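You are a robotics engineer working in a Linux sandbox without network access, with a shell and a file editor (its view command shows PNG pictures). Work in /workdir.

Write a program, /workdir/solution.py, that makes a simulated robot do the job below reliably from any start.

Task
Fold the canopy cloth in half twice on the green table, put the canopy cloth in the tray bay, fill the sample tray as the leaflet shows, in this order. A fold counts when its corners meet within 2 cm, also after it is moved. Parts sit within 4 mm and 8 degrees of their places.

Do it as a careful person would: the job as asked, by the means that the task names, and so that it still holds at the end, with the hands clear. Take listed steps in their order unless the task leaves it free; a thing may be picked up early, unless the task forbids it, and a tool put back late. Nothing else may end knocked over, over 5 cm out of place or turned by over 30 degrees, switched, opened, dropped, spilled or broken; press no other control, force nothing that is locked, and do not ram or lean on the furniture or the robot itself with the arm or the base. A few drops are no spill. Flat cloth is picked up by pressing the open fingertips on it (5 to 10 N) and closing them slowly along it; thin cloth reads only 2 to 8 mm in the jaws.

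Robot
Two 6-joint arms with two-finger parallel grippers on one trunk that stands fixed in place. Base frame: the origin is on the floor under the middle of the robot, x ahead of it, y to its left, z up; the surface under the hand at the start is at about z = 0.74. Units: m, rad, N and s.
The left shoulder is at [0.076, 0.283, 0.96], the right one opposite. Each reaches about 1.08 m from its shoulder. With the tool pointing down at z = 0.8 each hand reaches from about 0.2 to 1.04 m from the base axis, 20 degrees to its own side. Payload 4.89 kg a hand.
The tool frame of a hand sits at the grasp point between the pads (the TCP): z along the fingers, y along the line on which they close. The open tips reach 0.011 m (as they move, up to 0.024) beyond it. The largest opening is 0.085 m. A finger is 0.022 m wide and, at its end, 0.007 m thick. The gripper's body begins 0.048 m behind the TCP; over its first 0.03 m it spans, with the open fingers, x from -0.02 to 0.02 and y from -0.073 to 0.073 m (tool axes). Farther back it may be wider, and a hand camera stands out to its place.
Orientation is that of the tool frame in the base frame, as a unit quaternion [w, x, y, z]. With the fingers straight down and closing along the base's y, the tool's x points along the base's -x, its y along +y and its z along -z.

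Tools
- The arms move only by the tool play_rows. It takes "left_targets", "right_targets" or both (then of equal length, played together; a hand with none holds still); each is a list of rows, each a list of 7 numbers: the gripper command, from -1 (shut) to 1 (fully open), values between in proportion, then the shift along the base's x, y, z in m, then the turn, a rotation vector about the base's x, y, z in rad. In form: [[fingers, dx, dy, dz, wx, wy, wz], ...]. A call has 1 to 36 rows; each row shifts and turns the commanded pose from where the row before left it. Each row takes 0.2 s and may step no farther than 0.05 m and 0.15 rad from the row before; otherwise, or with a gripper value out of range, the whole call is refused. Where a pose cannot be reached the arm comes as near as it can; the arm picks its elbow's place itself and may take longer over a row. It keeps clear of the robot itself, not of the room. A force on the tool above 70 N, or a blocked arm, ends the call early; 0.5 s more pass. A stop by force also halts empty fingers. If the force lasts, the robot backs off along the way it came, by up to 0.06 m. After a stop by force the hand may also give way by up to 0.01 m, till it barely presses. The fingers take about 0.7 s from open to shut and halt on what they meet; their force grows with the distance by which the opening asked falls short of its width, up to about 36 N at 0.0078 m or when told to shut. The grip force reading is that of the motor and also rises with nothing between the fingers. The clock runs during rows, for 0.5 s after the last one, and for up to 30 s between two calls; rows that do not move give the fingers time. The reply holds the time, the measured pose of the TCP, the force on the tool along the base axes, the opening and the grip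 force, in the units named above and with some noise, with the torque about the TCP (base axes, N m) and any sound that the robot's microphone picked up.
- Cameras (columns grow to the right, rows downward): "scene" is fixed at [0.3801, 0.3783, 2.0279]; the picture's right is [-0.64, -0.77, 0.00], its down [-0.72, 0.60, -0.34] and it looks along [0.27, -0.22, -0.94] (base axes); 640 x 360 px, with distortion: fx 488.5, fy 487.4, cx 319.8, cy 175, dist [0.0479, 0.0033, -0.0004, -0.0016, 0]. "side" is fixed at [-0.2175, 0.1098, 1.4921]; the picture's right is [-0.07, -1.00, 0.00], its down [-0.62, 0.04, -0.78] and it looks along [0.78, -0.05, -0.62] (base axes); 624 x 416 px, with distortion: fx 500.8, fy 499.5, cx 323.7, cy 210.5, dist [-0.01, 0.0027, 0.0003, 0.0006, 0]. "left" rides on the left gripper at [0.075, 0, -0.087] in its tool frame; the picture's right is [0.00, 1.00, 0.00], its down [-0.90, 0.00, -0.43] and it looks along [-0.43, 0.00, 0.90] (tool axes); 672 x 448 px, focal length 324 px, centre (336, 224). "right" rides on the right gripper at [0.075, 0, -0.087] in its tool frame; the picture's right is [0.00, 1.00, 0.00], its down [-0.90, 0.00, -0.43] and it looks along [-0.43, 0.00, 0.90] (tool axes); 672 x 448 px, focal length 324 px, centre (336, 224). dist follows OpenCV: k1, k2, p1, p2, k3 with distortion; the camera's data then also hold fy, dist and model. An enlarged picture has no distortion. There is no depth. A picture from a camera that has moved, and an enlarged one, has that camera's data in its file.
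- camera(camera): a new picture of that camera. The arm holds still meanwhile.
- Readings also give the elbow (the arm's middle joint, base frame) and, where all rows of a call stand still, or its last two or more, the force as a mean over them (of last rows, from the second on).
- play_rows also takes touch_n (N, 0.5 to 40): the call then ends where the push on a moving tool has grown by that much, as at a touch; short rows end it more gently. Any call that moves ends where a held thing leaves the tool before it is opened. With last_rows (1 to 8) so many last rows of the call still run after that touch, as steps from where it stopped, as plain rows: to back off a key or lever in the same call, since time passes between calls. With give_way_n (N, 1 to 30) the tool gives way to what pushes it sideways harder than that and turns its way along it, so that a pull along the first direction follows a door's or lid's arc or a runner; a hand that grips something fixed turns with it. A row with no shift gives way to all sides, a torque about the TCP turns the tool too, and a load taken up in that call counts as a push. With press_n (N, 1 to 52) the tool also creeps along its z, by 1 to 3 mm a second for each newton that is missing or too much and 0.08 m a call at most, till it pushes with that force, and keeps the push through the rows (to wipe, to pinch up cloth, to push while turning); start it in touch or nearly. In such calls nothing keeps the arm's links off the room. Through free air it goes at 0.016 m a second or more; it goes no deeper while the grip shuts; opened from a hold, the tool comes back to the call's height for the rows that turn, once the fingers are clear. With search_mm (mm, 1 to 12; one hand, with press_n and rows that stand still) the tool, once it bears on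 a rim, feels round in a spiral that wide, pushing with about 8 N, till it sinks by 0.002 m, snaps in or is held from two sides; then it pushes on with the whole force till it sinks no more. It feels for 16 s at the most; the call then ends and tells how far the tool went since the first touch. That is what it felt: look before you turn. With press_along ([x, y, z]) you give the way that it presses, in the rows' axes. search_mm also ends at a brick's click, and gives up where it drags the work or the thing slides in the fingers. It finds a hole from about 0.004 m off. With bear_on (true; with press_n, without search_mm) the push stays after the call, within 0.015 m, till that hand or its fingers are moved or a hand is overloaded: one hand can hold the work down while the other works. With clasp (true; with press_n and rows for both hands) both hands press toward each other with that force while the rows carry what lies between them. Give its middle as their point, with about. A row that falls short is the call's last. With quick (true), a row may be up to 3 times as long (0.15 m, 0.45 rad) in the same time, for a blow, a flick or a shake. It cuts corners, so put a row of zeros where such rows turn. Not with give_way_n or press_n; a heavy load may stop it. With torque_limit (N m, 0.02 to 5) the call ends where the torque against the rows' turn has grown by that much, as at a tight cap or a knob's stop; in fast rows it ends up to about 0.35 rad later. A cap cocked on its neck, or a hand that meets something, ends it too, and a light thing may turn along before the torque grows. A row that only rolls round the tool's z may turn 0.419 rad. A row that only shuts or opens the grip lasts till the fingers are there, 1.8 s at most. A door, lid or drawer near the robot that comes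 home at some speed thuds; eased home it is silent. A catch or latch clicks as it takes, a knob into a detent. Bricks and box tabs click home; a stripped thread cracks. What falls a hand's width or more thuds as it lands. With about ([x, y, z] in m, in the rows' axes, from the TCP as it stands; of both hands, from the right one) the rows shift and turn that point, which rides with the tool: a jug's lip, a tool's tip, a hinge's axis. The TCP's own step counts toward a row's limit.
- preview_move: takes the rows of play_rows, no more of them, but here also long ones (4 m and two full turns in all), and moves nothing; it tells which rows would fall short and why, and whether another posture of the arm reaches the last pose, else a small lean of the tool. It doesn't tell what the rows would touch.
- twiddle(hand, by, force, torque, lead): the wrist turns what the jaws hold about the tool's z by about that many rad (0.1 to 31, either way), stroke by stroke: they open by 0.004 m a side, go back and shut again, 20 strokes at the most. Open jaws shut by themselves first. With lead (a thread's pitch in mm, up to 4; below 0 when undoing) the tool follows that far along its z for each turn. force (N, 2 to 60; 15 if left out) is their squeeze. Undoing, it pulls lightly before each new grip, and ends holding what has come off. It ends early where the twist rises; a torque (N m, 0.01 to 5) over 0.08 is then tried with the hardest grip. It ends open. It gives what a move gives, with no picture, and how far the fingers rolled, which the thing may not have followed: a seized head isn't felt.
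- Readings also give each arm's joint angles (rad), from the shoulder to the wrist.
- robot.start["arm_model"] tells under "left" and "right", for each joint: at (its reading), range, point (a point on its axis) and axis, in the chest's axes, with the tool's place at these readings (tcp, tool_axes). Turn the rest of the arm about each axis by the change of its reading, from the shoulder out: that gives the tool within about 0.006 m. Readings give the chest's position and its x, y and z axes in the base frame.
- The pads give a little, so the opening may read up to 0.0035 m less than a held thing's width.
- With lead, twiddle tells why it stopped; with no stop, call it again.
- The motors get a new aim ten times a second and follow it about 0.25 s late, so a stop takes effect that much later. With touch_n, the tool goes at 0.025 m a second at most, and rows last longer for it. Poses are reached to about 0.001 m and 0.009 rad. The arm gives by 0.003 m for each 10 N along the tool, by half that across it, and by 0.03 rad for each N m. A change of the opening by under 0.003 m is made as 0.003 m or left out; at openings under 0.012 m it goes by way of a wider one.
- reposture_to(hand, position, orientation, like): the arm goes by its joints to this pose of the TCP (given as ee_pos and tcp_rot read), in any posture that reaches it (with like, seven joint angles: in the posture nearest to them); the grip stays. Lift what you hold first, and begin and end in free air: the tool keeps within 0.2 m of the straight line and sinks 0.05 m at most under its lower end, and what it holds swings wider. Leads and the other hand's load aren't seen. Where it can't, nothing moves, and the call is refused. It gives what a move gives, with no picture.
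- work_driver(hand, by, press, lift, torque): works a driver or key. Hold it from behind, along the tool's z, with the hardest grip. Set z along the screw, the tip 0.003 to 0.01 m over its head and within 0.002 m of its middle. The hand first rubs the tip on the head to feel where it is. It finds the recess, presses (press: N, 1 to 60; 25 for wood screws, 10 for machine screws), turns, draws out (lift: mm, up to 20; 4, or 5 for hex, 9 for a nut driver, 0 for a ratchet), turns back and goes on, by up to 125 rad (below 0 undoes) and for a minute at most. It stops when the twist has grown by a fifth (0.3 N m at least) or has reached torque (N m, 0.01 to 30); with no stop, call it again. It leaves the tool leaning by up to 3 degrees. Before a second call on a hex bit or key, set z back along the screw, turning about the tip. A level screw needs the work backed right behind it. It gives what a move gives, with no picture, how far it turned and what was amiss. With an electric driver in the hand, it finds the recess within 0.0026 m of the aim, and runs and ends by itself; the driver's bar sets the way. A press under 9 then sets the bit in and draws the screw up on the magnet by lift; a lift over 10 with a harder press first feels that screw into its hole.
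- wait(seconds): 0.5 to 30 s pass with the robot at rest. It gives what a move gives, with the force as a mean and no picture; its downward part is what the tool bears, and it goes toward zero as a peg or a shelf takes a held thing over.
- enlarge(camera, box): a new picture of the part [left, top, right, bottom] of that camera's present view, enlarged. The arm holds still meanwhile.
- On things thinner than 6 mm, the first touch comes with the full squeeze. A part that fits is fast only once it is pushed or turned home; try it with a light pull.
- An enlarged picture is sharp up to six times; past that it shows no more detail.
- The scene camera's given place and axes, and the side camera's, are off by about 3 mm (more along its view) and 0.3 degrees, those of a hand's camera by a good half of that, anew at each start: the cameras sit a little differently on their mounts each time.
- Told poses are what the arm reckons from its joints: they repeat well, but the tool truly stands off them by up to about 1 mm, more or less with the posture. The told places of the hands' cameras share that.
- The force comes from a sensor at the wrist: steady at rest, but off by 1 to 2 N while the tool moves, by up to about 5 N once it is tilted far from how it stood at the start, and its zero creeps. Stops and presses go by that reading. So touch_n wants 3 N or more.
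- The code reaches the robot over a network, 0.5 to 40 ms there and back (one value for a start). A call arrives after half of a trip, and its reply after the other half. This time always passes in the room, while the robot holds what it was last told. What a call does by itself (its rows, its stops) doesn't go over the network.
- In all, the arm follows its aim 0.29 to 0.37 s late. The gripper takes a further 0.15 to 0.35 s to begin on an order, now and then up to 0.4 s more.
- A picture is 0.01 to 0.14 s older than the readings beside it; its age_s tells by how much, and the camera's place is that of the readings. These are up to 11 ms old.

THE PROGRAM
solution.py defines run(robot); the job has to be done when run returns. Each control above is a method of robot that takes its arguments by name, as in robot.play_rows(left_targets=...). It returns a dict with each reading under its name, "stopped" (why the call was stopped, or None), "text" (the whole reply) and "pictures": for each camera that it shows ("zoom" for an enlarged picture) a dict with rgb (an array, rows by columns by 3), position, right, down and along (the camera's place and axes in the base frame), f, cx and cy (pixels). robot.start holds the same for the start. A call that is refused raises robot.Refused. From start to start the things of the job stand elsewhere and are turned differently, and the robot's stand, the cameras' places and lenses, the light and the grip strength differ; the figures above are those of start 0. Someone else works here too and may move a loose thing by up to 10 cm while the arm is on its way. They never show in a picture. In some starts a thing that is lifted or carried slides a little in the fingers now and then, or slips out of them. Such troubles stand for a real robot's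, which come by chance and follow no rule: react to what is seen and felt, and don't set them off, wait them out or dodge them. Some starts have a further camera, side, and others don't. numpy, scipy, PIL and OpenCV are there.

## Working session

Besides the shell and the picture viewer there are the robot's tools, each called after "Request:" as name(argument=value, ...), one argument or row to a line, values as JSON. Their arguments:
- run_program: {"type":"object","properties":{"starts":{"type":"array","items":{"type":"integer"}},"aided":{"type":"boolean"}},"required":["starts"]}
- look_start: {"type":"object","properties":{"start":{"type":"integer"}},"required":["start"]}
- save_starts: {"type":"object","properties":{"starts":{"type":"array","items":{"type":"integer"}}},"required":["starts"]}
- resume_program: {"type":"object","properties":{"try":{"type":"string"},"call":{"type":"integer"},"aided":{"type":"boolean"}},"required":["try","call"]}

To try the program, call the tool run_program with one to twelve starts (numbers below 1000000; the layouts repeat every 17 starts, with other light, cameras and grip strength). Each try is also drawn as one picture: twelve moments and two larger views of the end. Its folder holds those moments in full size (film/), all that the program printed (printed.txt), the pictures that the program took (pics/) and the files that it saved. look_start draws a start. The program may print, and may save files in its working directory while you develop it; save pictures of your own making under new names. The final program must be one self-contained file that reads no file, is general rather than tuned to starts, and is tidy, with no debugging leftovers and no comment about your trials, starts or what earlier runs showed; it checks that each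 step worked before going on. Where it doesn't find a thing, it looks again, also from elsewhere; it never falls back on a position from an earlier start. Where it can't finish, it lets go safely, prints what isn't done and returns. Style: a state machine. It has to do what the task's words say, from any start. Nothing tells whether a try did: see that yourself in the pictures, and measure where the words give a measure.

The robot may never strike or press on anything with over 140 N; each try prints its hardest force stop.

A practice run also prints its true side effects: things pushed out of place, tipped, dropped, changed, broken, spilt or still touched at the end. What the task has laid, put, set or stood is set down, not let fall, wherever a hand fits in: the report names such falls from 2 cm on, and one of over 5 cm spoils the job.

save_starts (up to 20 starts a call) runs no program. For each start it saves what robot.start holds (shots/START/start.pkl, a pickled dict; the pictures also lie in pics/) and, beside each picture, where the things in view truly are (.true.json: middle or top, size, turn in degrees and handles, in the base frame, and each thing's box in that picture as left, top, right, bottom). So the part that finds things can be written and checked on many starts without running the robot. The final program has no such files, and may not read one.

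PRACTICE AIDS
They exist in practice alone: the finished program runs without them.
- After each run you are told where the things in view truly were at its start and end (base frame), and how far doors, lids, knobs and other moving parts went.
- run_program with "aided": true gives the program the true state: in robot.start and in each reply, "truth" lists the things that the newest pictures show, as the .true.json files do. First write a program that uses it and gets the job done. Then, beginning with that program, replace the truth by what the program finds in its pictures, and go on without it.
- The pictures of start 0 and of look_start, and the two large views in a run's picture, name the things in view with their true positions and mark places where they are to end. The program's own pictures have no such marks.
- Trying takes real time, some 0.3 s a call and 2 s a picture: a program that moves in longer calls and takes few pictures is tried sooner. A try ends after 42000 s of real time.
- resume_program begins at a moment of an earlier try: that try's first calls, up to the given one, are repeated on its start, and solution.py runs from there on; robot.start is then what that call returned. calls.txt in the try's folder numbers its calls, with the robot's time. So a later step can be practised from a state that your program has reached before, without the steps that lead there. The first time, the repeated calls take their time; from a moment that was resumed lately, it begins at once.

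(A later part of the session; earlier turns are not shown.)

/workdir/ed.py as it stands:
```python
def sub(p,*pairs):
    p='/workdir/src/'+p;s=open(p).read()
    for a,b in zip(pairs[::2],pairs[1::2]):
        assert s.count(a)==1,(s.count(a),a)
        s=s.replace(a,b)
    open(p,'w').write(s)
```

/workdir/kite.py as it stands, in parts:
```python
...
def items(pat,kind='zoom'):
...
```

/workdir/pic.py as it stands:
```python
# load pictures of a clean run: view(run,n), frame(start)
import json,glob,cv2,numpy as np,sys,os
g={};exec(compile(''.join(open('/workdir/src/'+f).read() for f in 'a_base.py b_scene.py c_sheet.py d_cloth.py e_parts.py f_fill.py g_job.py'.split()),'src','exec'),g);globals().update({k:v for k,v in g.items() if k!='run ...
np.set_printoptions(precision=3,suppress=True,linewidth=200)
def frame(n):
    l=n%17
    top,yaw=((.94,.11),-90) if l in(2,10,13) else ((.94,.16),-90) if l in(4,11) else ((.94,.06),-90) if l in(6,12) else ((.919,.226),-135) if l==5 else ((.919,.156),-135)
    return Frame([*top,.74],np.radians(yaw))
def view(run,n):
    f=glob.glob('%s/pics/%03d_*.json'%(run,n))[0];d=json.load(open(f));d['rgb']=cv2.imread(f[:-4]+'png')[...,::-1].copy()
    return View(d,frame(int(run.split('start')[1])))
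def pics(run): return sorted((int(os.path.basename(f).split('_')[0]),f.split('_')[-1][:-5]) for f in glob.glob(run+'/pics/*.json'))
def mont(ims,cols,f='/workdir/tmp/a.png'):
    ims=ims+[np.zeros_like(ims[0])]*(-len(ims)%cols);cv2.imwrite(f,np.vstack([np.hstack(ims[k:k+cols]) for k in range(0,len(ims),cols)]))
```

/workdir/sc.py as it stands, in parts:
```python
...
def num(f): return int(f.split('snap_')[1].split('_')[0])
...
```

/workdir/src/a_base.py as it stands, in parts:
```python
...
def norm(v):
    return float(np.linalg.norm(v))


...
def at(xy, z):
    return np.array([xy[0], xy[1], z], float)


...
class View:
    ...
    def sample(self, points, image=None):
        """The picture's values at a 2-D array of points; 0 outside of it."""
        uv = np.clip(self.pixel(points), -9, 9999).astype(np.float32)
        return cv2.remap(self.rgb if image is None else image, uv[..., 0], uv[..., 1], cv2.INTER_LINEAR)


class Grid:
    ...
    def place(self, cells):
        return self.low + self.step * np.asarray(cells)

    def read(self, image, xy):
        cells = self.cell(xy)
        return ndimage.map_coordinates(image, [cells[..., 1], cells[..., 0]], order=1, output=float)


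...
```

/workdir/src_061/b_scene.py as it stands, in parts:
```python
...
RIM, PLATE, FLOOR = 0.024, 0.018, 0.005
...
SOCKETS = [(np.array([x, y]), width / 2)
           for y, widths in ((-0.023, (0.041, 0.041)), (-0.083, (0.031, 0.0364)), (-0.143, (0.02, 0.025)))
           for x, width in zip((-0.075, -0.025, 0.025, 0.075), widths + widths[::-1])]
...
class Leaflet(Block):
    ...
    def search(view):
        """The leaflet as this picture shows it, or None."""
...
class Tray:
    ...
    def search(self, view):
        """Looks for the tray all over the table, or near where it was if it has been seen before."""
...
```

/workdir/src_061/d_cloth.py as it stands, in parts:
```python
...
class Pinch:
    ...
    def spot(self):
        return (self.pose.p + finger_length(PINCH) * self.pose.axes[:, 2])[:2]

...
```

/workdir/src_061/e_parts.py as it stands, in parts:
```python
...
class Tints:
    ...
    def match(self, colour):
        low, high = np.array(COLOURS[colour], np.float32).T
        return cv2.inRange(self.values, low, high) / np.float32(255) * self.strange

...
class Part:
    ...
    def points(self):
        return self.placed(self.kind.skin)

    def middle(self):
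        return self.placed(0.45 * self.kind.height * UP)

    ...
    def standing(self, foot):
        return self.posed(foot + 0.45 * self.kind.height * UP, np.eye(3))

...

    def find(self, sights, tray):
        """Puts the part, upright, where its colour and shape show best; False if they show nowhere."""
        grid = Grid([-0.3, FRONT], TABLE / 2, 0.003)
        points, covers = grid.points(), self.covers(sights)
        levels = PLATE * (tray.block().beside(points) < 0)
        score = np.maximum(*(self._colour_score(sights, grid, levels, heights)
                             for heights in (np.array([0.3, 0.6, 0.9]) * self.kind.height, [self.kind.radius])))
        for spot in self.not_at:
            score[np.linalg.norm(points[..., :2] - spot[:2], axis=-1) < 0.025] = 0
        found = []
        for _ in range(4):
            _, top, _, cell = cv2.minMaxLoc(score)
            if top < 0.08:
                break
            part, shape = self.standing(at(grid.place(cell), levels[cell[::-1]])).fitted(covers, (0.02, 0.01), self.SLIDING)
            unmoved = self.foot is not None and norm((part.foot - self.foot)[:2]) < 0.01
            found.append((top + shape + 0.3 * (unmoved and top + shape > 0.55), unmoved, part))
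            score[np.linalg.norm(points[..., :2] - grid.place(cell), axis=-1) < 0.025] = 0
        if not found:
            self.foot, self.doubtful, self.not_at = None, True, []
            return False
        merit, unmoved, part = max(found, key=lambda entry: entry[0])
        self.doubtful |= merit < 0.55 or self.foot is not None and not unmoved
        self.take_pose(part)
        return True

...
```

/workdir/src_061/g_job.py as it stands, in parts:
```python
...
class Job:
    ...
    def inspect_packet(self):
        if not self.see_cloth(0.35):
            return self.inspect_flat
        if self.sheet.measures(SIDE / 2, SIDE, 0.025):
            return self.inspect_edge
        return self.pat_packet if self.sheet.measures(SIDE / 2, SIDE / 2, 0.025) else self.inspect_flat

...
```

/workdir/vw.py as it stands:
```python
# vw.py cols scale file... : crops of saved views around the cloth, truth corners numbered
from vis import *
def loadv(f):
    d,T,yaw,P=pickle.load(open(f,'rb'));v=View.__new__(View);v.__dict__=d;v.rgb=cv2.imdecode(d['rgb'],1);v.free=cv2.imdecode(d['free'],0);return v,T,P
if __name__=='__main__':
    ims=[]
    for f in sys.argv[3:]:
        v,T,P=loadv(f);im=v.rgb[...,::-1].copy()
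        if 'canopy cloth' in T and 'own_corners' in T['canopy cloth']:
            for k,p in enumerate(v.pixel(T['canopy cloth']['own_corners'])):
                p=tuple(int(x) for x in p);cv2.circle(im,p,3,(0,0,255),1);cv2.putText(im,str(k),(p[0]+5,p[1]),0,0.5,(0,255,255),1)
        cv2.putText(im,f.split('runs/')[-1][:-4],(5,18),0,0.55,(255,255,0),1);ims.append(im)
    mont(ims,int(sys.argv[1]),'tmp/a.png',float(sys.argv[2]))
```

```bash
cd /workdir; cat > wd.py <<'E'
import re,glob
for r in sorted(glob.glob('runs/05[2569]_start*')+glob.glob('runs/060_start*')):
    try: L=open(r+'/notes.txt').read().split('\n')
    except: continue
    out=[];st=None;cur=[]
    for l in L:
        m=re.search('STATE (\w+)',l)
        if m:
            if cur: out.append(st[0]+':'+','.join(cur))
            st=m.group(1);cur=[]
        m=re.search(r' w(\d+\.\d) ',l)
        if m and st in('stow','fold_again') and float(m.group(1))<10: cur.append(m.group(1))
    print(r[5:].replace('_start',' '),' '.join(out[-2:]))
E
python wd.py
```

```text
052 816 f:1.9,1.9,1.9,1.9,1.9 s:3.2,2.9,2.9
052 817 f:1.9,1.9,1.9,1.9,1.9 s:4.1,3.1,3.1
052 818 f:2.1,2.1,2.1,2.1,2.1 s:2.7,2.7,2.7
052 819 f:2.0,2.0,2.0,2.0,2.0 s:3.2,2.9,2.9
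052 820 f:1.9,1.9,1.9,1.9,1.9 s:3.2,2.9,3.2
052 821 f:2.1,2.1,2.1,2.1,2.1 s:3.3,2.7,2.7
052 822 f:2.0,2.0,2.0,2.0,2.0
052 823 f:2.0,2.0,2.0,2.0,2.0 s:3.1,2.7,2.7
052 824 f:2.2,2.2,2.2,2.2,2.2 s:3.2,2.9,2.9
052 825 f:2.0,2.0,2.0,2.0,2.0 s:3.3,2.9,2.9
052 830 f:2.0,2.0,2.0,2.0,2.0 s:3.2,2.8,2.8
052 831 f:1.9,1.9,1.9,1.9,1.9 s:3.2,3.2,3.2
055 918 f:0.0 f:0.0
055 919 f:2.4,2.0,2.0,2.0,2.0 s:3.2,3.2,3.2
055 920 f:0.0 f:0.0
055 921 f:1.9,1.9,1.9,1.9,1.9 s:3.3,3.0,3.0
055 922 f:2.0,2.0,2.0,2.0,2.0 s:2.9,2.9,2.9
055 923 f:2.1,2.1,2.1,2.1,2.1 s:3.2,2.8,2.8
055 924 f:2.1,2.1,2.1,2.1,2.1 s:2.7,2.7,2.7
055 925 f:2.0,2.0,2.0,2.0,2.0 s:2.8,2.8,2.8
055 926 f:2.0,2.0,2.0,2.0,2.0 s:3.2,2.7,2.7
055 927 f:1.9,1.9,1.9,1.9,1.9 s:2.7,2.7,2.7
055 928 f:1.9,1.9,1.9,1.9,1.9 s:2.9,2.9,2.9
055 929 f:2.0,2.0,2.0,2.0,2.0 s:2.7,2.7,2.7
056 930 f:2.1,2.1,2.1,2.1,2.1 s:2.9,2.9,2.9
056 931 f:1.9,1.9,1.9,1.9,1.9 s:3.1,2.8,2.8
056 932 f:2.1,2.1,2.1,2.1,2.1 s:3.1,2.9,2.9
056 933 f:1.9,1.9,1.9,1.9,1.9 s:3.2,2.9,2.9
056 934 f:2.1,2.1,2.1,2.1,2.1 s:3.2,2.9,2.9
056 935 f:1.9,1.9,1.9,1.9,1.9 s:3.8,3.2,3.2
056 936 f:2.2,2.2,2.2,2.2,2.2 s:2.9,2.9,2.9
056 937 f:2.3,2.1,2.1,2.1,2.1 s:3.2,2.8,2.8
056 938 f:2.8,2.4,2.4,2.4,2.4 s:3.6,3.2,3.2
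056 939 f:2.4,2.0,2.0,2.0,2.0 s:3.2,2.8,2.8
056 940 f:1.9,1.9,1.9,1.9,1.9 s:2.7,2.7,2.7
056 941 f:2.1,2.1,2.1,2.1,2.1 s:2.7,2.7,2.7
059 942 f:2.0,2.0,2.0,2.0,2.0 s:3.6,3.6,3.6
059 943 f:1.9,1.9,1.9,1.9,1.9 s:2.8,2.8,2.8
059 944 f:1.9,1.9,1.9,1.9,1.9 s:3.0,3.0,3.0
059 945 f:2.0,2.0,2.0,2.0,2.0 s:4.4,3.5,3.5
059 946 f:2.6,2.6,2.6,2.6,2.6 s:2.6,2.6,2.6
059 947 f:2.0,2.0,2.0,2.0,2.0 s:2.9,2.9,2.9
059 948 f:1.9,1.9,1.9,1.9,1.9 s:3.1,3.1,3.1
059 949 f:2.0,2.0,2.0,2.0,2.0 s:2.7,2.7,2.7
059 950 f:2.3,2.1,2.1,2.1,2.1 s:3.2,2.8,2.8
059 951 f:2.0,2.0,2.0,2.0,2.0 s:2.8,2.8,2.8
059 952 f:1.9,1.9,1.9,1.9,1.9 s:2.9,2.9,2.9
059 953 f:2.0,2.0,2.0,2.0,2.0 s:2.8,2.8,2.8
060 954 f:2.0,2.0,2.0,2.0,2.0 s:2.9,2.9,2.9
060 955 f:1.9,1.9,1.9,1.9,1.9 s:4.1,3.3,3.3
060 956 f:1.9,1.9,1.9,1.9,1.9 s:4.1,3.2,3.2
060 957 f:2.0,2.0,2.0,2.0,2.0 s:2.8,2.8,2.8
060 958 f:1.9,1.9,1.9,1.9,1.9 s:3.0,2.7,2.7
060 959 f:2.0,2.0,2.0,2.0,2.0 s:3.2,2.8,2.8
060 960 f:1.9,1.9,1.9,1.9,1.9 s:4.3,3.6,3.6
060 961 f:1.9,1.9,1.9,1.9,1.9 s:2.9,2.9,2.9
060 962 f:2.0,2.0,2.0,2.0,2.0 s:2.7,2.7,2.7
060 963 f:2.0,2.0,2.0,2.0,2.0 s:3.2,2.9,2.9
060 964 f:2.0,2.0,2.0,2.0,2.0 s:3.2,2.9,2.9
060 965 f:1.9,1.9,1.9,1.9,1.9 s:2.9,2.9,2.9/workdir/wd.py:7: SyntaxWarning: invalid escape sequence '\w'
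  m=re.search('STATE (\w+)',l)
```

```bash
cd /workdir; cat mf.py; cat hist61.py; ls *.py | tr '\n' ' '
```

```text
# mid-fold views
from sc import *
ims=[]
for pat in sys.argv[1:]:
  for run in sorted(glob.glob('runs/'+pat)):
    V=sorted(int(f.split('view_')[1].split('_')[0]) for f in glob.glob(run+'/view_*.pkl'))
    for f in sorted(glob.glob(run+'/snap_*fold_again-inspect_packet.pkl'),key=num):
        for n in V[V.index(num(f))-6:V.index(num(f))]:
            g=glob.glob(run+'/view_%03d_left.pkl'%n)
            if not g: continue
            v,T,P=loadv(g[0])
            if P['left'][3]<.008 and P['left'][0][2]>.13:
                im=np.uint8(255*(v.rgb[55:275,215:440,::-1]/255)**.7).copy();cv2.putText(im,'%s/%d'%(run[-3:],n),(5,15),0,.5,(0,255,255),1);ims.append(im);break
mont(ims,10,'tmp/a.png',.8)
from pic import *
import pickle
from multiprocessing import Pool
def one(a):
    run,n=a;v=view(run,n)
    if abs(v.focal[0]/324/ (672/430)-1)>.06: return None
    tray=Tray();tray.frame=Frame([.225,-.118,0],0);c=v.ground(np.array([v.width/2,v.height/2]));sh=Sheet(v,c,.28,tray)
    if not sh.found: return None
    a=sh.area/SIDE**2;d=norm(v.eye-c);r=dict(n=n,a=a,d=d,mid=sh.middle,sides=sh.sides(),B=[sh.bluntness(k) for k in range(4)])
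    if sh.open: r.update(f=sh.flaws(),N=[sh.notch(k) for k in range(4)],sk=sh.skew())
    return r
if __name__=='__main__':
  for run in sorted(glob.glob('runs/'+sys.argv[1])):
    f='tmp/h_%s.pkl'%run[5:]
    if not os.path.exists(f):
        with Pool(8) as p: pickle.dump([r for r in p.map(one,[(run,n) for n,k in pics(run) if k=='zoom']) if r],open(f,'wb'))
    H=pickle.load(open(f,'rb'));out=[];cnt=0
    for i,r in enumerate(H):
        nx=H[i+1] if i+1<len(H) else {'a':0,'d':.6}
        if r['d']>.55:
            cnt+=1
            if 'f' in r and nx['a']<.7:
                out.append('(%d)'%cnt+','.join('%d'%round(f*1000)+'n'*bool(N>.0045)+'b'*bool(B>.0095>f) for f,N,B in zip(r['f'],r['N'],r['B'])));cnt=0
        elif .42<r['d']<.47: out.append('\n  #%d STRIP %s B%s'%(r['n'],(r['sides']*1000).round().astype(int).tolist(),'/'.join('%d'%round(b*1000) for b in r['B'])))
        elif r['d']<.4: out.append(('BAY' if r['mid'][0]>.15 else 'PK')+'%.2f:'%r['a']+'/'.join('%.1f'%(b*1000) for b in (r['B'][:2] if r['mid'][0]>.15 else r['B'][2:])))
    print(run[-3:],len(H),' '.join(out))
crn.py curl.py dev.py ed.py eh.py eh2.py f1.py f1b.py fake.py fake2.py fake3.py fake4.py flat.py flat2.py flip.py gal.py hist.py hist61.py kite.py lib0.py mf.py mont.py moved.py notch.py notch2.py notches.py nt2.py nt3.py packs.py pair.py pdata.py pic.py pk.py pk61.py pkv.py rem.py res.py res61.py sc.py sd.py sh2.py sheet.py sk.py snaps.py solution.py st.py steps.py strips.py sw.py t10.py t11.py t12.py t13.py t14.py t15.py t16.py t17.py t18.py t19.py t2.py t20.py t21.py t22.py t23.py t24.py t25.py t26.py t27.py t28.py t29.py t3.py t30.py t31.py t32.py t4.py t40.py t41.py t42.py t43.py t5.py t53.py t55.py t56.py t57.py t58.py t6.py t60.py t61.py t62.py t63.py t64.py t65.py t66.py t67.py t7.py t70.py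 t71.py t8.py t80.py t81.py t9.py t_scene.py tab.py tr2.py tr3.py tr4.py vis.py vw.py wd.py 
```

```bash
cd /workdir; cat > mf2.py <<'E'
# mid-fold views by layout (one row per layout)
from sc import *
rows={}
for run in sorted(glob.glob('runs/05[2569]_start*')+glob.glob('runs/060_start*')):
    s=int(run.split('start')[1])
    if s%17 not in (1,7,10,6,0,3): continue
    V=sorted(int(f.split('view_')[1].split('_')[0]) for f in glob.glob(run+'/view_*.pkl'))
    for f in sorted(glob.glob(run+'/snap_*fold_again-inspect_packet.pkl'),key=num):
        for n in V[V.index(num(f))-6:V.index(num(f))]:
            g=glob.glob(run+'/view_%03d_left.pkl'%n)
            if not g: continue
            v,T,P=loadv(g[0])
            if P['left'][3]<.008 and P['left'][0][2]>.13:
                im=np.uint8(255*(v.rgb[55:275,215:440,::-1]/255)**.7).copy();cv2.putText(im,'L%d %s/%d'%(s%17,run[-3:],n),(5,15),0,.5,(0,255,255),1);rows.setdefault(s%17,[]).append(im);break
ims=[]
for l,r in rows.items(): ims+=r[:8]+[0*r[0]]*(8-len(r[:8]))
mont(ims,8,'tmp/a.png',.8)
E
python mf2.py; python hist61.py '061_start97[06]' | cut -c1-260
```

```text
970 149 (8)3n,0,2,6 
  #174 STRIP [286, 140, 282, 141] B3/3/2/1 PK0.27:6.4/21.0 PK0.28:5.4/21.1 (34)43,4,3,15n (8)4,2,3,4 
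  #726 STRIP [281, 135, 287, 142] B3/2/4/3 PK0.27:4.2/6.7 PK0.27:4.4/7.0 PK0.26:2.6/2.4 BAY0.29:7.2/4.8 BAY0.29:6.3/4.8 (10)4,2,16,5 (6)2,11,3,2 
  #1010 STRIP [285, 134, 292, 144] B2/10/6/3 PK0.26:10.9/4.6 PK0.27:8.4/4.6 PK0.27:2.3/3.7 BAY0.28:8.5/8.7 BAY0.28:8.3/7.5 (14)7,3,3,5 
  #1245 STRIP [289, 139, 281, 141] B7/10/10/3 PK0.26:7.4/16.5 PK0.27:5.3/18.7 (15)5n,3,3,6 (2)4,5,4,4 
  #1493 STRIP [287, 141, 283, 139] B7/4/3/3 PK0.27:26.9/6.4 PK0.28:27.4/5.9 (15)3,4,5nb,4 (3)4,3,2,6 
  #1764 STRIP [282, 139, 283, 139] B3/2/1/4 PK0.26:5.1/4.8 PK0.26:3.7/3.4 PK0.26:3.4/1.9 PK0.26:3.2/1.9 BAY0.27:3.3/5.4 BAY0.27:3.0/3.4
976 287 (6)4,1,4,10n 
  #139 STRIP [283, 141, 282, 137] B10/3/3/1 (16)8n,8b,28,6 (19)8n,10,5,5 (6)2,1,4,7n 
  #644 STRIP [284, 137, 284, 138] B8/4/6/1 PK0.26:2.7/7.6 PK0.26:3.7/7.7 (61)4,4,31,10n (10)10n,9b,5,3 (9)3,3,3,12n 
  #1589 STRIP [283, 134, 277, 138] B2/2/5/6 PK0.26:8.2/5.6 PK0.26:8.2/4.7 PK0.26:2.6/2.8 BAY0.27:2.6/9.9 BAY0.27:3.3/9.8 (10)3,6,11n,5 (2)4,9n,4,5 
  #1827 STRIP [281, 139, 279, 139] B5/7/2/2 PK0.25:2.3/7.3 PK0.26:4.0/10.6 (19)7n,9b,5,5 
  #2068 STRIP [283, 130, 276, 144] B7/6/3/2 PK0.25:8.5/7.0 PK0.25:8.7/10.6 (13)8n,6,5,4 
  #2268 STRIP [281, 136, 280, 143] B5/4/4/1 PK0.26:6.8/10.8 PK0.26:5.0/10.5 PK0.26:1.9/2.4 BAY0.27:12.4/3.9 BAY0.27:11.1/4.5 (13)9n,4,6,30 (8)24,3,2,10n (7)6n,4,4,11 (9)4,2,3,11 
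  #2701 STRIP [294, 136, 285, 136] B13/10/9/9 (7)6,9n,5,6 
  #2806 STRIP [283, 138, 281, 136] B3/5/4/2 PK0.26:4.9/4.7 PK0.26:10.6/3.9 PK0.26:2.6/2.6 BAY0.27:5.2/8.2 BAY0.27:7.7/8.6 (12)4,5,7n,6 
  #3027 STRIP [281, 120, 282, 141] B2/12/9/4 (6)3,8n,9nb,4 (4)2,6n,9n,5 (5)6,8n,3,4 
  #3220 STRIP [279, 136, 286, 140] B3/4/2/2 PK0.26:10.1/2.5 PK0.26:12.9/4.0 PK0.26:2.4/2.9 BAY0.26:9.9/6.3 BAY0.27:10.9/4.2
```

View /workdir/tmp/a.png

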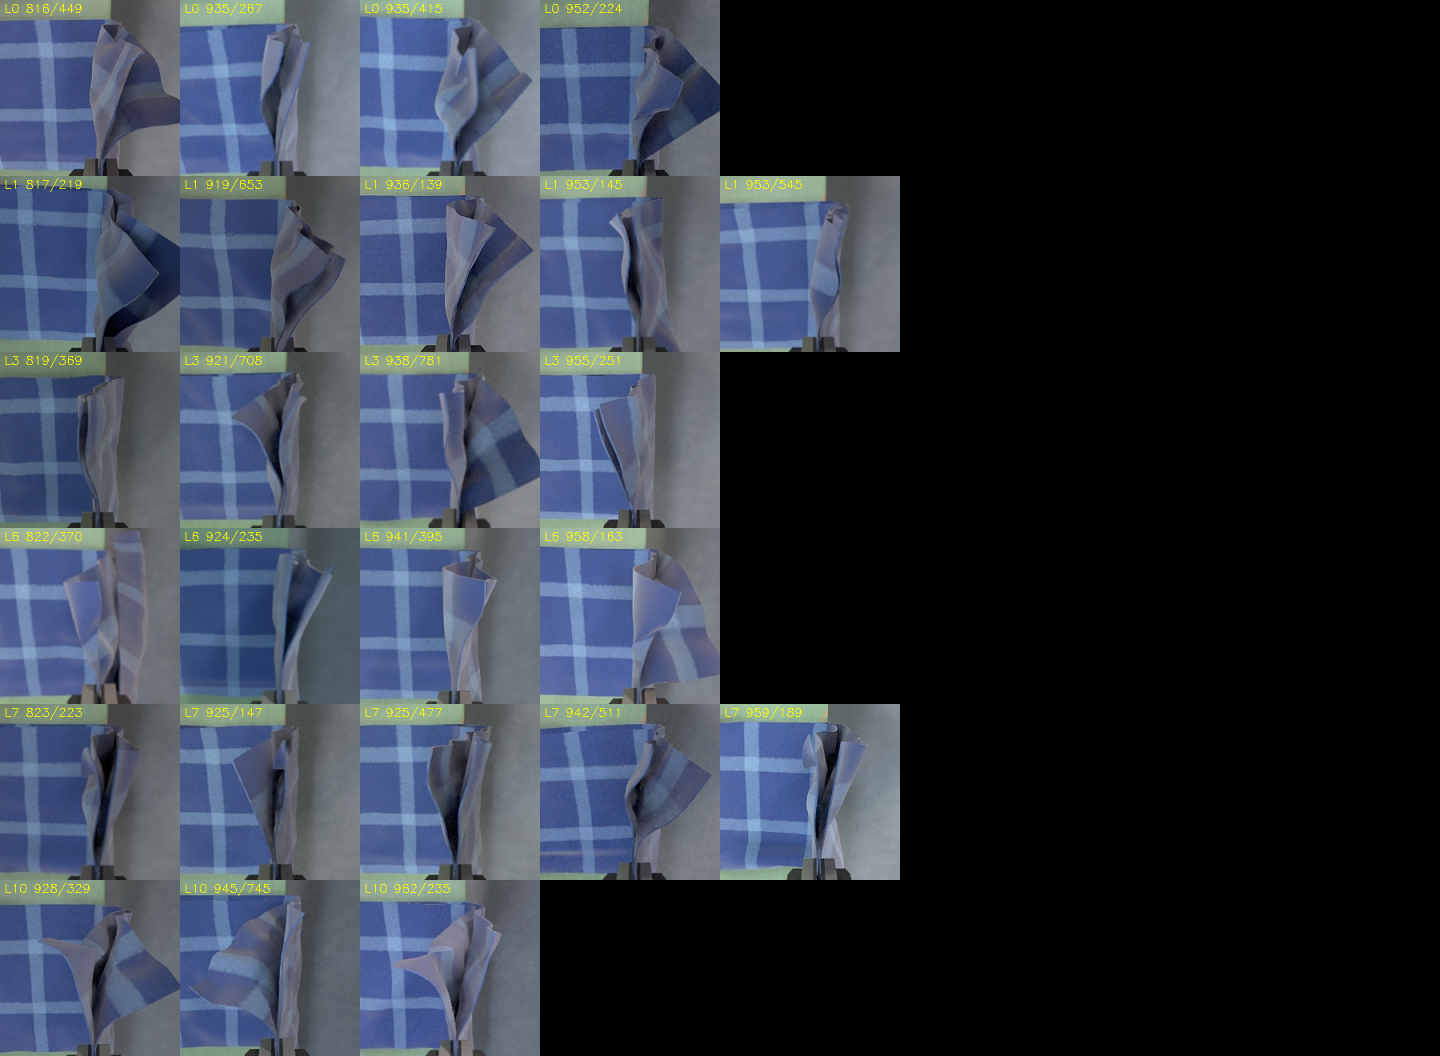

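```bash
cd /workdir; for r in runs/060_start*; do echo -n "${r: -3} "; head -1 $r/printed.txt | grep -o "FOLD2.*\|fold_again.*" | tail -c 330 | sed 's/0\.[0-9][0-9] //g'; done | cut -c1-260; head -1 runs/060_start954/printed.txt | tail -c 400; sed -n '/^def strip_end/,/^def \|^class /p' src/c_sheet.py; grep -n "LANDING = " -A2 src_059/d_cloth.py
```

```text
954 fold_again [2,2,5] pat_packet [2,2,5] B5.0 e [2,2,9] stow [1,1,4] B3.7
955 fold_again [1,3,5] pat_packet [1,2,5] B3.4 e [4,6,14] stow [5,5,14] B3.9
956 ] pat_packet [3,7,20] undo_fold miss s P2 s P2 0.94/5,5b,9,5n e2 0.95/5,5b,4,6n FLIP [71,73,297] P2 0.99/3,2,4,6 SQ-17 0.99/2,2,4,5 h0=6.8(7) h2=3.7(1) fold_once [7,8,284] B3.0,2.6 e [5,9,277] fold_again [2,9,11] pat_packet [1,8,11] B3.1 e [9,10,15] stow [
957 fold_again [8,11,20] pat_packet [6,10,24] B6.4 e [6,17,28] stow [8,11,21] pat_in_bay [7,11,22] B8.3
958 fold_again [2,9,17] pat_packet [1,8,13] B5.8 e [2,9,19] stow [2,8,12] pat_in_bay [1,7,11] B6.0
959 fold_again [2,3,9] pat_packet [3,5,6] B4.0 e [5,8,17] stow [3,7,16] pat_in_bay [2,2,10] B6.6
960 fold_again [3,6,12] pat_packet [2,3,13] B3.6 e [2,7,23] stow [3,7,17] B2.2
961 fold_again [4,7,15] pat_packet [2,4,8] B2.6 e [1,5,14] stow [4,7,14] pat_in_bay [4,5,9] B3.3
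962 fold_again [3,4,17] pat_packet [2,3,5] B4.0 e [3,4,6] stow [2,7,16] pat_in_bay [2,6,11] B6.7
963 3n,4 FLIP [38,89,284] P2 0.95/2,4,16n,27n e2 0.97/2,4,10n,21n e3 0.99/2,4,10n,6 c 0.98/2,4,10n,5 r2 0.98/2,4,8n,6 SQ10 1.00/2,3,6n,5 h1=5.7(5) h3=5.8(4) fold_once [8,9,284] B1.8,4.0 e [7,12,284] fold_again [5,8,17] pat_packet [3,7,11] B2.7 e [6,8,17] stow 
964 .99/3,3,12n,3 b2 0.99/3,2,12,3 c 0.98/3,2,11,3 c 0.98/3,3,12,3 c 0.97/3,3,11,3 o2 0.98/4,2,11,3 c 0.97/4,3,11,3 h1=2.3(1) h3=7.4(7) fold_once [6,12,285] B3.7,6.0 e [7,12,279] e [8,11,278] fold_again [4,11,23] pat_packet [7,12,16] B4.6 e [10,13,16] stow [11
965 2,4,8b,8n e2 0.97/2,3,9b,8n r2 0.97/2,3,8b,8n o2 0.97/2,3,4b,7n FLIP [69,79,292] P2 0.97/11n,2,5,5 e0 0.97/8n,3,5,5 SQ8 0.99/6n,2,5,4 h1=6.1(5) h3=1.5(1) fold_once [6,7,280] B4.8,4.9 e [6,8,276] fold_again [7,9,20] pat_packet [5,8,16] B5.9 e [7,9,20] stow 
0.22 s 0.23 s 0.23 P1 0.42 s 0.48 s 0.48 P2 1.01/3,3,0,3 SQ-9 1.02/2,3,0,3 h1=2.8(2) h3=3.6(3) fold_once 0.51 [5,9,284] B4.5,1.5 e 0.50 [4,11,280] fold_again 0.26 [2,2,5] pat_packet 0.26 [2,2,5] B5.0 e 0.25 [2,2,9] stow 0.27 [1,1,4] B3.7
def strip_end(view, frame, side):
    """The frame moved onto the cloth's far corner on that side (+1 is right), if the picture shows that near it."""
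    edges = Edges.joined([Edges.line((0.0, -0.07), (0.0, -0.01), 0.003, 20), Edges.line((-0.01, 0.0), (-0.12, 0.0), 0.003, 30)])
    edges = Edges(edges.points * [side, 1, 1], edges.normals * [side, 1, 1])
    found, count = align(frame, view, [(edges, 1 - greenness(view.rgb), 0.3)], (0.025, 0.008), 0.003)
    return found if count >= 32 else frame


class Tip:
622:    LANDING = [(0.086, 0.109, 0.2, 0.008), (0.053, 0.087, 0.2, 0.012), (0.031, 0.055, 0.25, 0.015),
623-               (0.0155, 0.028, 0.35, 0.011), (0.007, 0.015, 0.6, 0.004), (0.003, 0.011, 0.9, 0.0)]
624-
```

```bash
cd /workdir; sed -n '/^class Rig/,$p' src/a_base.py | grep -A1 "def " | grep -v "^--" | cut -c1-170; sed -n 154,172p src/d_cloth.py; sed -n 234,249p src/d_cloth.py; sed -n '/def bluntness/,/^$/p' src/c_sheet.py
```

```text
    def __init__(self, robot):
        self.robot = robot
    def call(self, control, **arguments):
        reply = getattr(self.robot, control)(**arguments)
    def view(self, camera, box=None):
        """A new picture, or that part of it enlarged."""
    def wait(self, seconds):
        self.call("wait", seconds=seconds)
    def width(self, hand):
        return self.last[hand + "_width"]
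    def force(self, hand):
        return np.array(self.last[hand + "_contact_force"]) @ self.frame.axes
    def pose(self, hand):
        w, x, y, z = self.last[hand + "_tcp_rot"]
    def tip(self, hand):
        pose = self.pose(hand)
    def posture(self, hand, pose):
        posture = self.arms[hand].posture(self.frame.to_base(pose.p), self.frame.axes @ pose.axes)
    def bearing(self, hand, p):
        """The yaw at which the hand at p has its camera toward the arm."""
    def reaches(self, hand, pose):
        posture = self.posture(hand, pose)
    def balls(self, hand, pose, opening):
        """Middles and radii of balls that stand for the arm, the hand and, last, the fingers."""
    def room(self, hand, pose, opening=0.0, without=()):
        """The least gap between the hand or its arm and the known things; fingers may touch what is worked on."""
    def room_along(self, hand, path):
        """The least room on the way from where the hand is through these poses."""
    def apart(self, poses, opening=0.0):
        """The least gap between the two arms at these poses."""
    def tipped(self, hand, tip, yaw, lean=(0.0, 0.0), way=None, opening=0.0, most=1.1):
        """The pose with the fingertips at tip that leans no farther along way than the reach needs, or None."""
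    def facing(self, hand, target, distance, yaw=None, sight=SIGHT, pitch=0.0):
        """The steepest pose from which the hand's camera has the target along sight, in the tool's axes."""
    def unwound(self, hand, pose):
        """The pose with its yaw counted the way that the wrist can roll."""
    def move(self, paths, speed=0.22, turn=0.7, jaws=None, **options):
        """Takes each hand through its list of poses, both in step; True unless it was stopped."""
    def insist(self, paths, **options):
        """A move that goes on to its last poses if it was stopped only because something left a hand."""
    def go(self, hand, *poses, jaws=None, **options):
        return self.move({hand: poses}, jaws=None if jaws is None else {hand: jaws}, **options)
    def rest(self, hand):
        """A pose in which the hand is out of the other's way."""
    def make_way(self, hand, pose, jaws=None):
        """Takes the hand to a pose in free air, and the other hand to its rest."""
    def row(self, hand, shift=(0, 0, 0), spin=(0, 0, 0), jaws=None):
        opening = self.jaws[hand] if jaws is None else jaws
    def play(self, rows, **options):
        count = len(next(iter(rows.values())))
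    def set_jaws(self, jaws):
        self.jaws.update(jaws)
class Smoother(ClothHands):
    """Opens and flattens edges and corners that are curled or turned over."""

    PATS = [(0.065, 0.012), (0.038, 0.012), (0.02, 0.028), (0.008, 0.008)]

    def _pat(self, hand, spots, way, travel, floor=0.0):
        """Presses the shut fingertips on these spots, going that far along way as they come down."""
        rig, yaw, poses = self.rig, self.across(hand, spots[0], way), []
        for xy in spots:
            over = rig.tipped(hand, at(xy - travel * way, floor + 0.022), yaw, most=0.8)
            pose = over and rig.tipped(hand, at(xy, floor), yaw, over.lean, most=0.2)
            if pose and min(rig.room(hand, p, without=["tray"] * (floor > 0)) for p in (over, pose)) > 0.002:
                poses.append((over, pose))
        for k, (over, pose) in enumerate(poses):
            rig.go(hand, self.hover(hand, rig.pose(hand), 0.022) if k else self.hover(hand, over, 0.05), over, jaws=0.0)
            rig.go(hand, pose.moved(0.002 * UP), pose.moved(-0.004 * UP), touch_n=4)
        if poses:
            self.rise([hand], 0.07)

    def _pats(self, sheet, k):
        """Spots along the packet's near or far end up to its corner k, and the way out over that end."""
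        corners = sheet.corners()
        along, inward = (unit(corners[j] - corners[k]) for j in (1 - k, 3 - k))
        return corners[k] + np.dot(self.PATS, [along, inward]), -inward

    def pat_packet(self, sheet, k):
        """Flattens the end of the packet that was turned over, toward its free corners at k."""
        self._pat("left", *self._pats(sheet, k), 0.008)

    def pat_in_bay(self, hand, sheet, k):
        """Flattens the free corners at k of the packet in the bay."""
        (spots, way), tray, room = self._pats(sheet, k), self.tray, BAY_SIZE / 2 - 0.018
        spots = tray.frame.from_base([at(xy, 0) for xy in spots[2:]])
        self._pat(hand, [tray.place(np.clip(p[:2], BAY - room, BAY + room))[:2] for p in spots], way, 0.008, FLOOR)

    def bluntness(self, k):
        """How far the outline falls short of a sharp corner at k, as it does where the layers' corners don't meet."""
        near = turned(self.outline - self.corners()[k], -self.slant() - k * np.pi / 2)
        near = near[np.argsort(np.linalg.norm(near, axis=1))[:100]]
        return float(np.linalg.norm(near - near.min(0), axis=1).min())
```

```bash
cd /workdir; for r in runs/060_start9{56,63,64,65}; do head -1 $r/printed.txt | tail -c 75; done
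cat > e62.py <<'E'
from ed import sub
sub('e_parts.py','''    def find(self, sights, tray):
        """Puts the part, upright, where its colour and shape show best; False if they show nowhere."""
''','''    def _glimpse(self, sights, grid, untried):
        """The foot under the clearest small patch of its colour, for a part that a dark socket half hides; or None."""
        hits = sum(tints.view.sample(grid.points(PLATE + 0.006), tints.match(self.colour) * tints.view.free) for tints in sights)
        _, top, _, cell = cv2.minMaxLoc(cv2.GaussianBlur(hits, (0, 0), 2) * untried)
        return at(grid.place(cell), FLOOR) if top > 0.15 else None

    def find(self, sights, tray):
        """Puts the part, upright, where its colour and shape show best; False if they show nowhere."""
''','''        for spot in self.not_at:
            score[np.linalg.norm(points[..., :2] - spot[:2], axis=-1) < 0.025] = 0
        found = []
''','''        untried = np.all([np.linalg.norm(points[..., :2] - spot[:2], axis=-1) > 0.025 for spot in self.not_at], 0)
        score, found = score * untried, []
''','''        if not found:
            self.foot, self.doubtful, self.not_at = None, True, []
            return False
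''','''        foot = None if found else self._glimpse(sights, grid, untried & (levels > 0))
        if foot is not None:
            found.append((0.0, False, self.standing(foot)))
        if not found:
            self.foot, self.doubtful, self.not_at = None, True, []
            return False
''')
E
python e62.py; cat > t82.py <<'E'
from t80 import *
print(part.find(S,tray),part.foot,part.doubtful)
part.not_at=[part.middle()];print(part.find(S,tray),part.foot,part.doubtful)
print(SOCKETS,PLATE,FLOOR,RIM)
E
python t82.py
```

```text
1] pat_packet 0.27 [1,8,11] B3.1 e 0.27 [9,10,15] stow 0.27 [2,12,16] B2.1
,11] B2.7 e 0.25 [6,8,17] stow 0.26 [4,9,14] pat_in_bay 0.27 [5,7,12] B5.3
B4.6 e 0.27 [10,13,16] stow 0.28 [11,13,18] pat_in_bay 0.28 [9,11,16] B7.4
,16] B5.9 e 0.27 [7,9,20] stow 0.27 [6,8,13] pat_in_bay 0.27 [6,7,12] B8.0
True [ 0.224 -0.116  0.   ]
True [0.381 0.199 0.   ] False
True [0.332 0.209 0.   ] True
[(array([-0.075, -0.023]), 0.0205), (array([-0.025, -0.023]), 0.0205), (array([ 0.025, -0.023]), 0.0205), (array([ 0.075, -0.023]), 0.0205), (array([-0.075, -0.083]), 0.0155), (array([-0.025, -0.083]), 0.0182), (array([ 0.025, -0.083]), 0.0182), (array([ 0.075, -0.083]), 0.0155), (array([-0.075, -0.143]), 0.01), (array([-0.025, -0.143]), 0.0125), (array([ 0.025, -0.143]), 0.0125), (array([ 0.075, -0.143]), 0.01)] 0.018 0.005 0.024
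```

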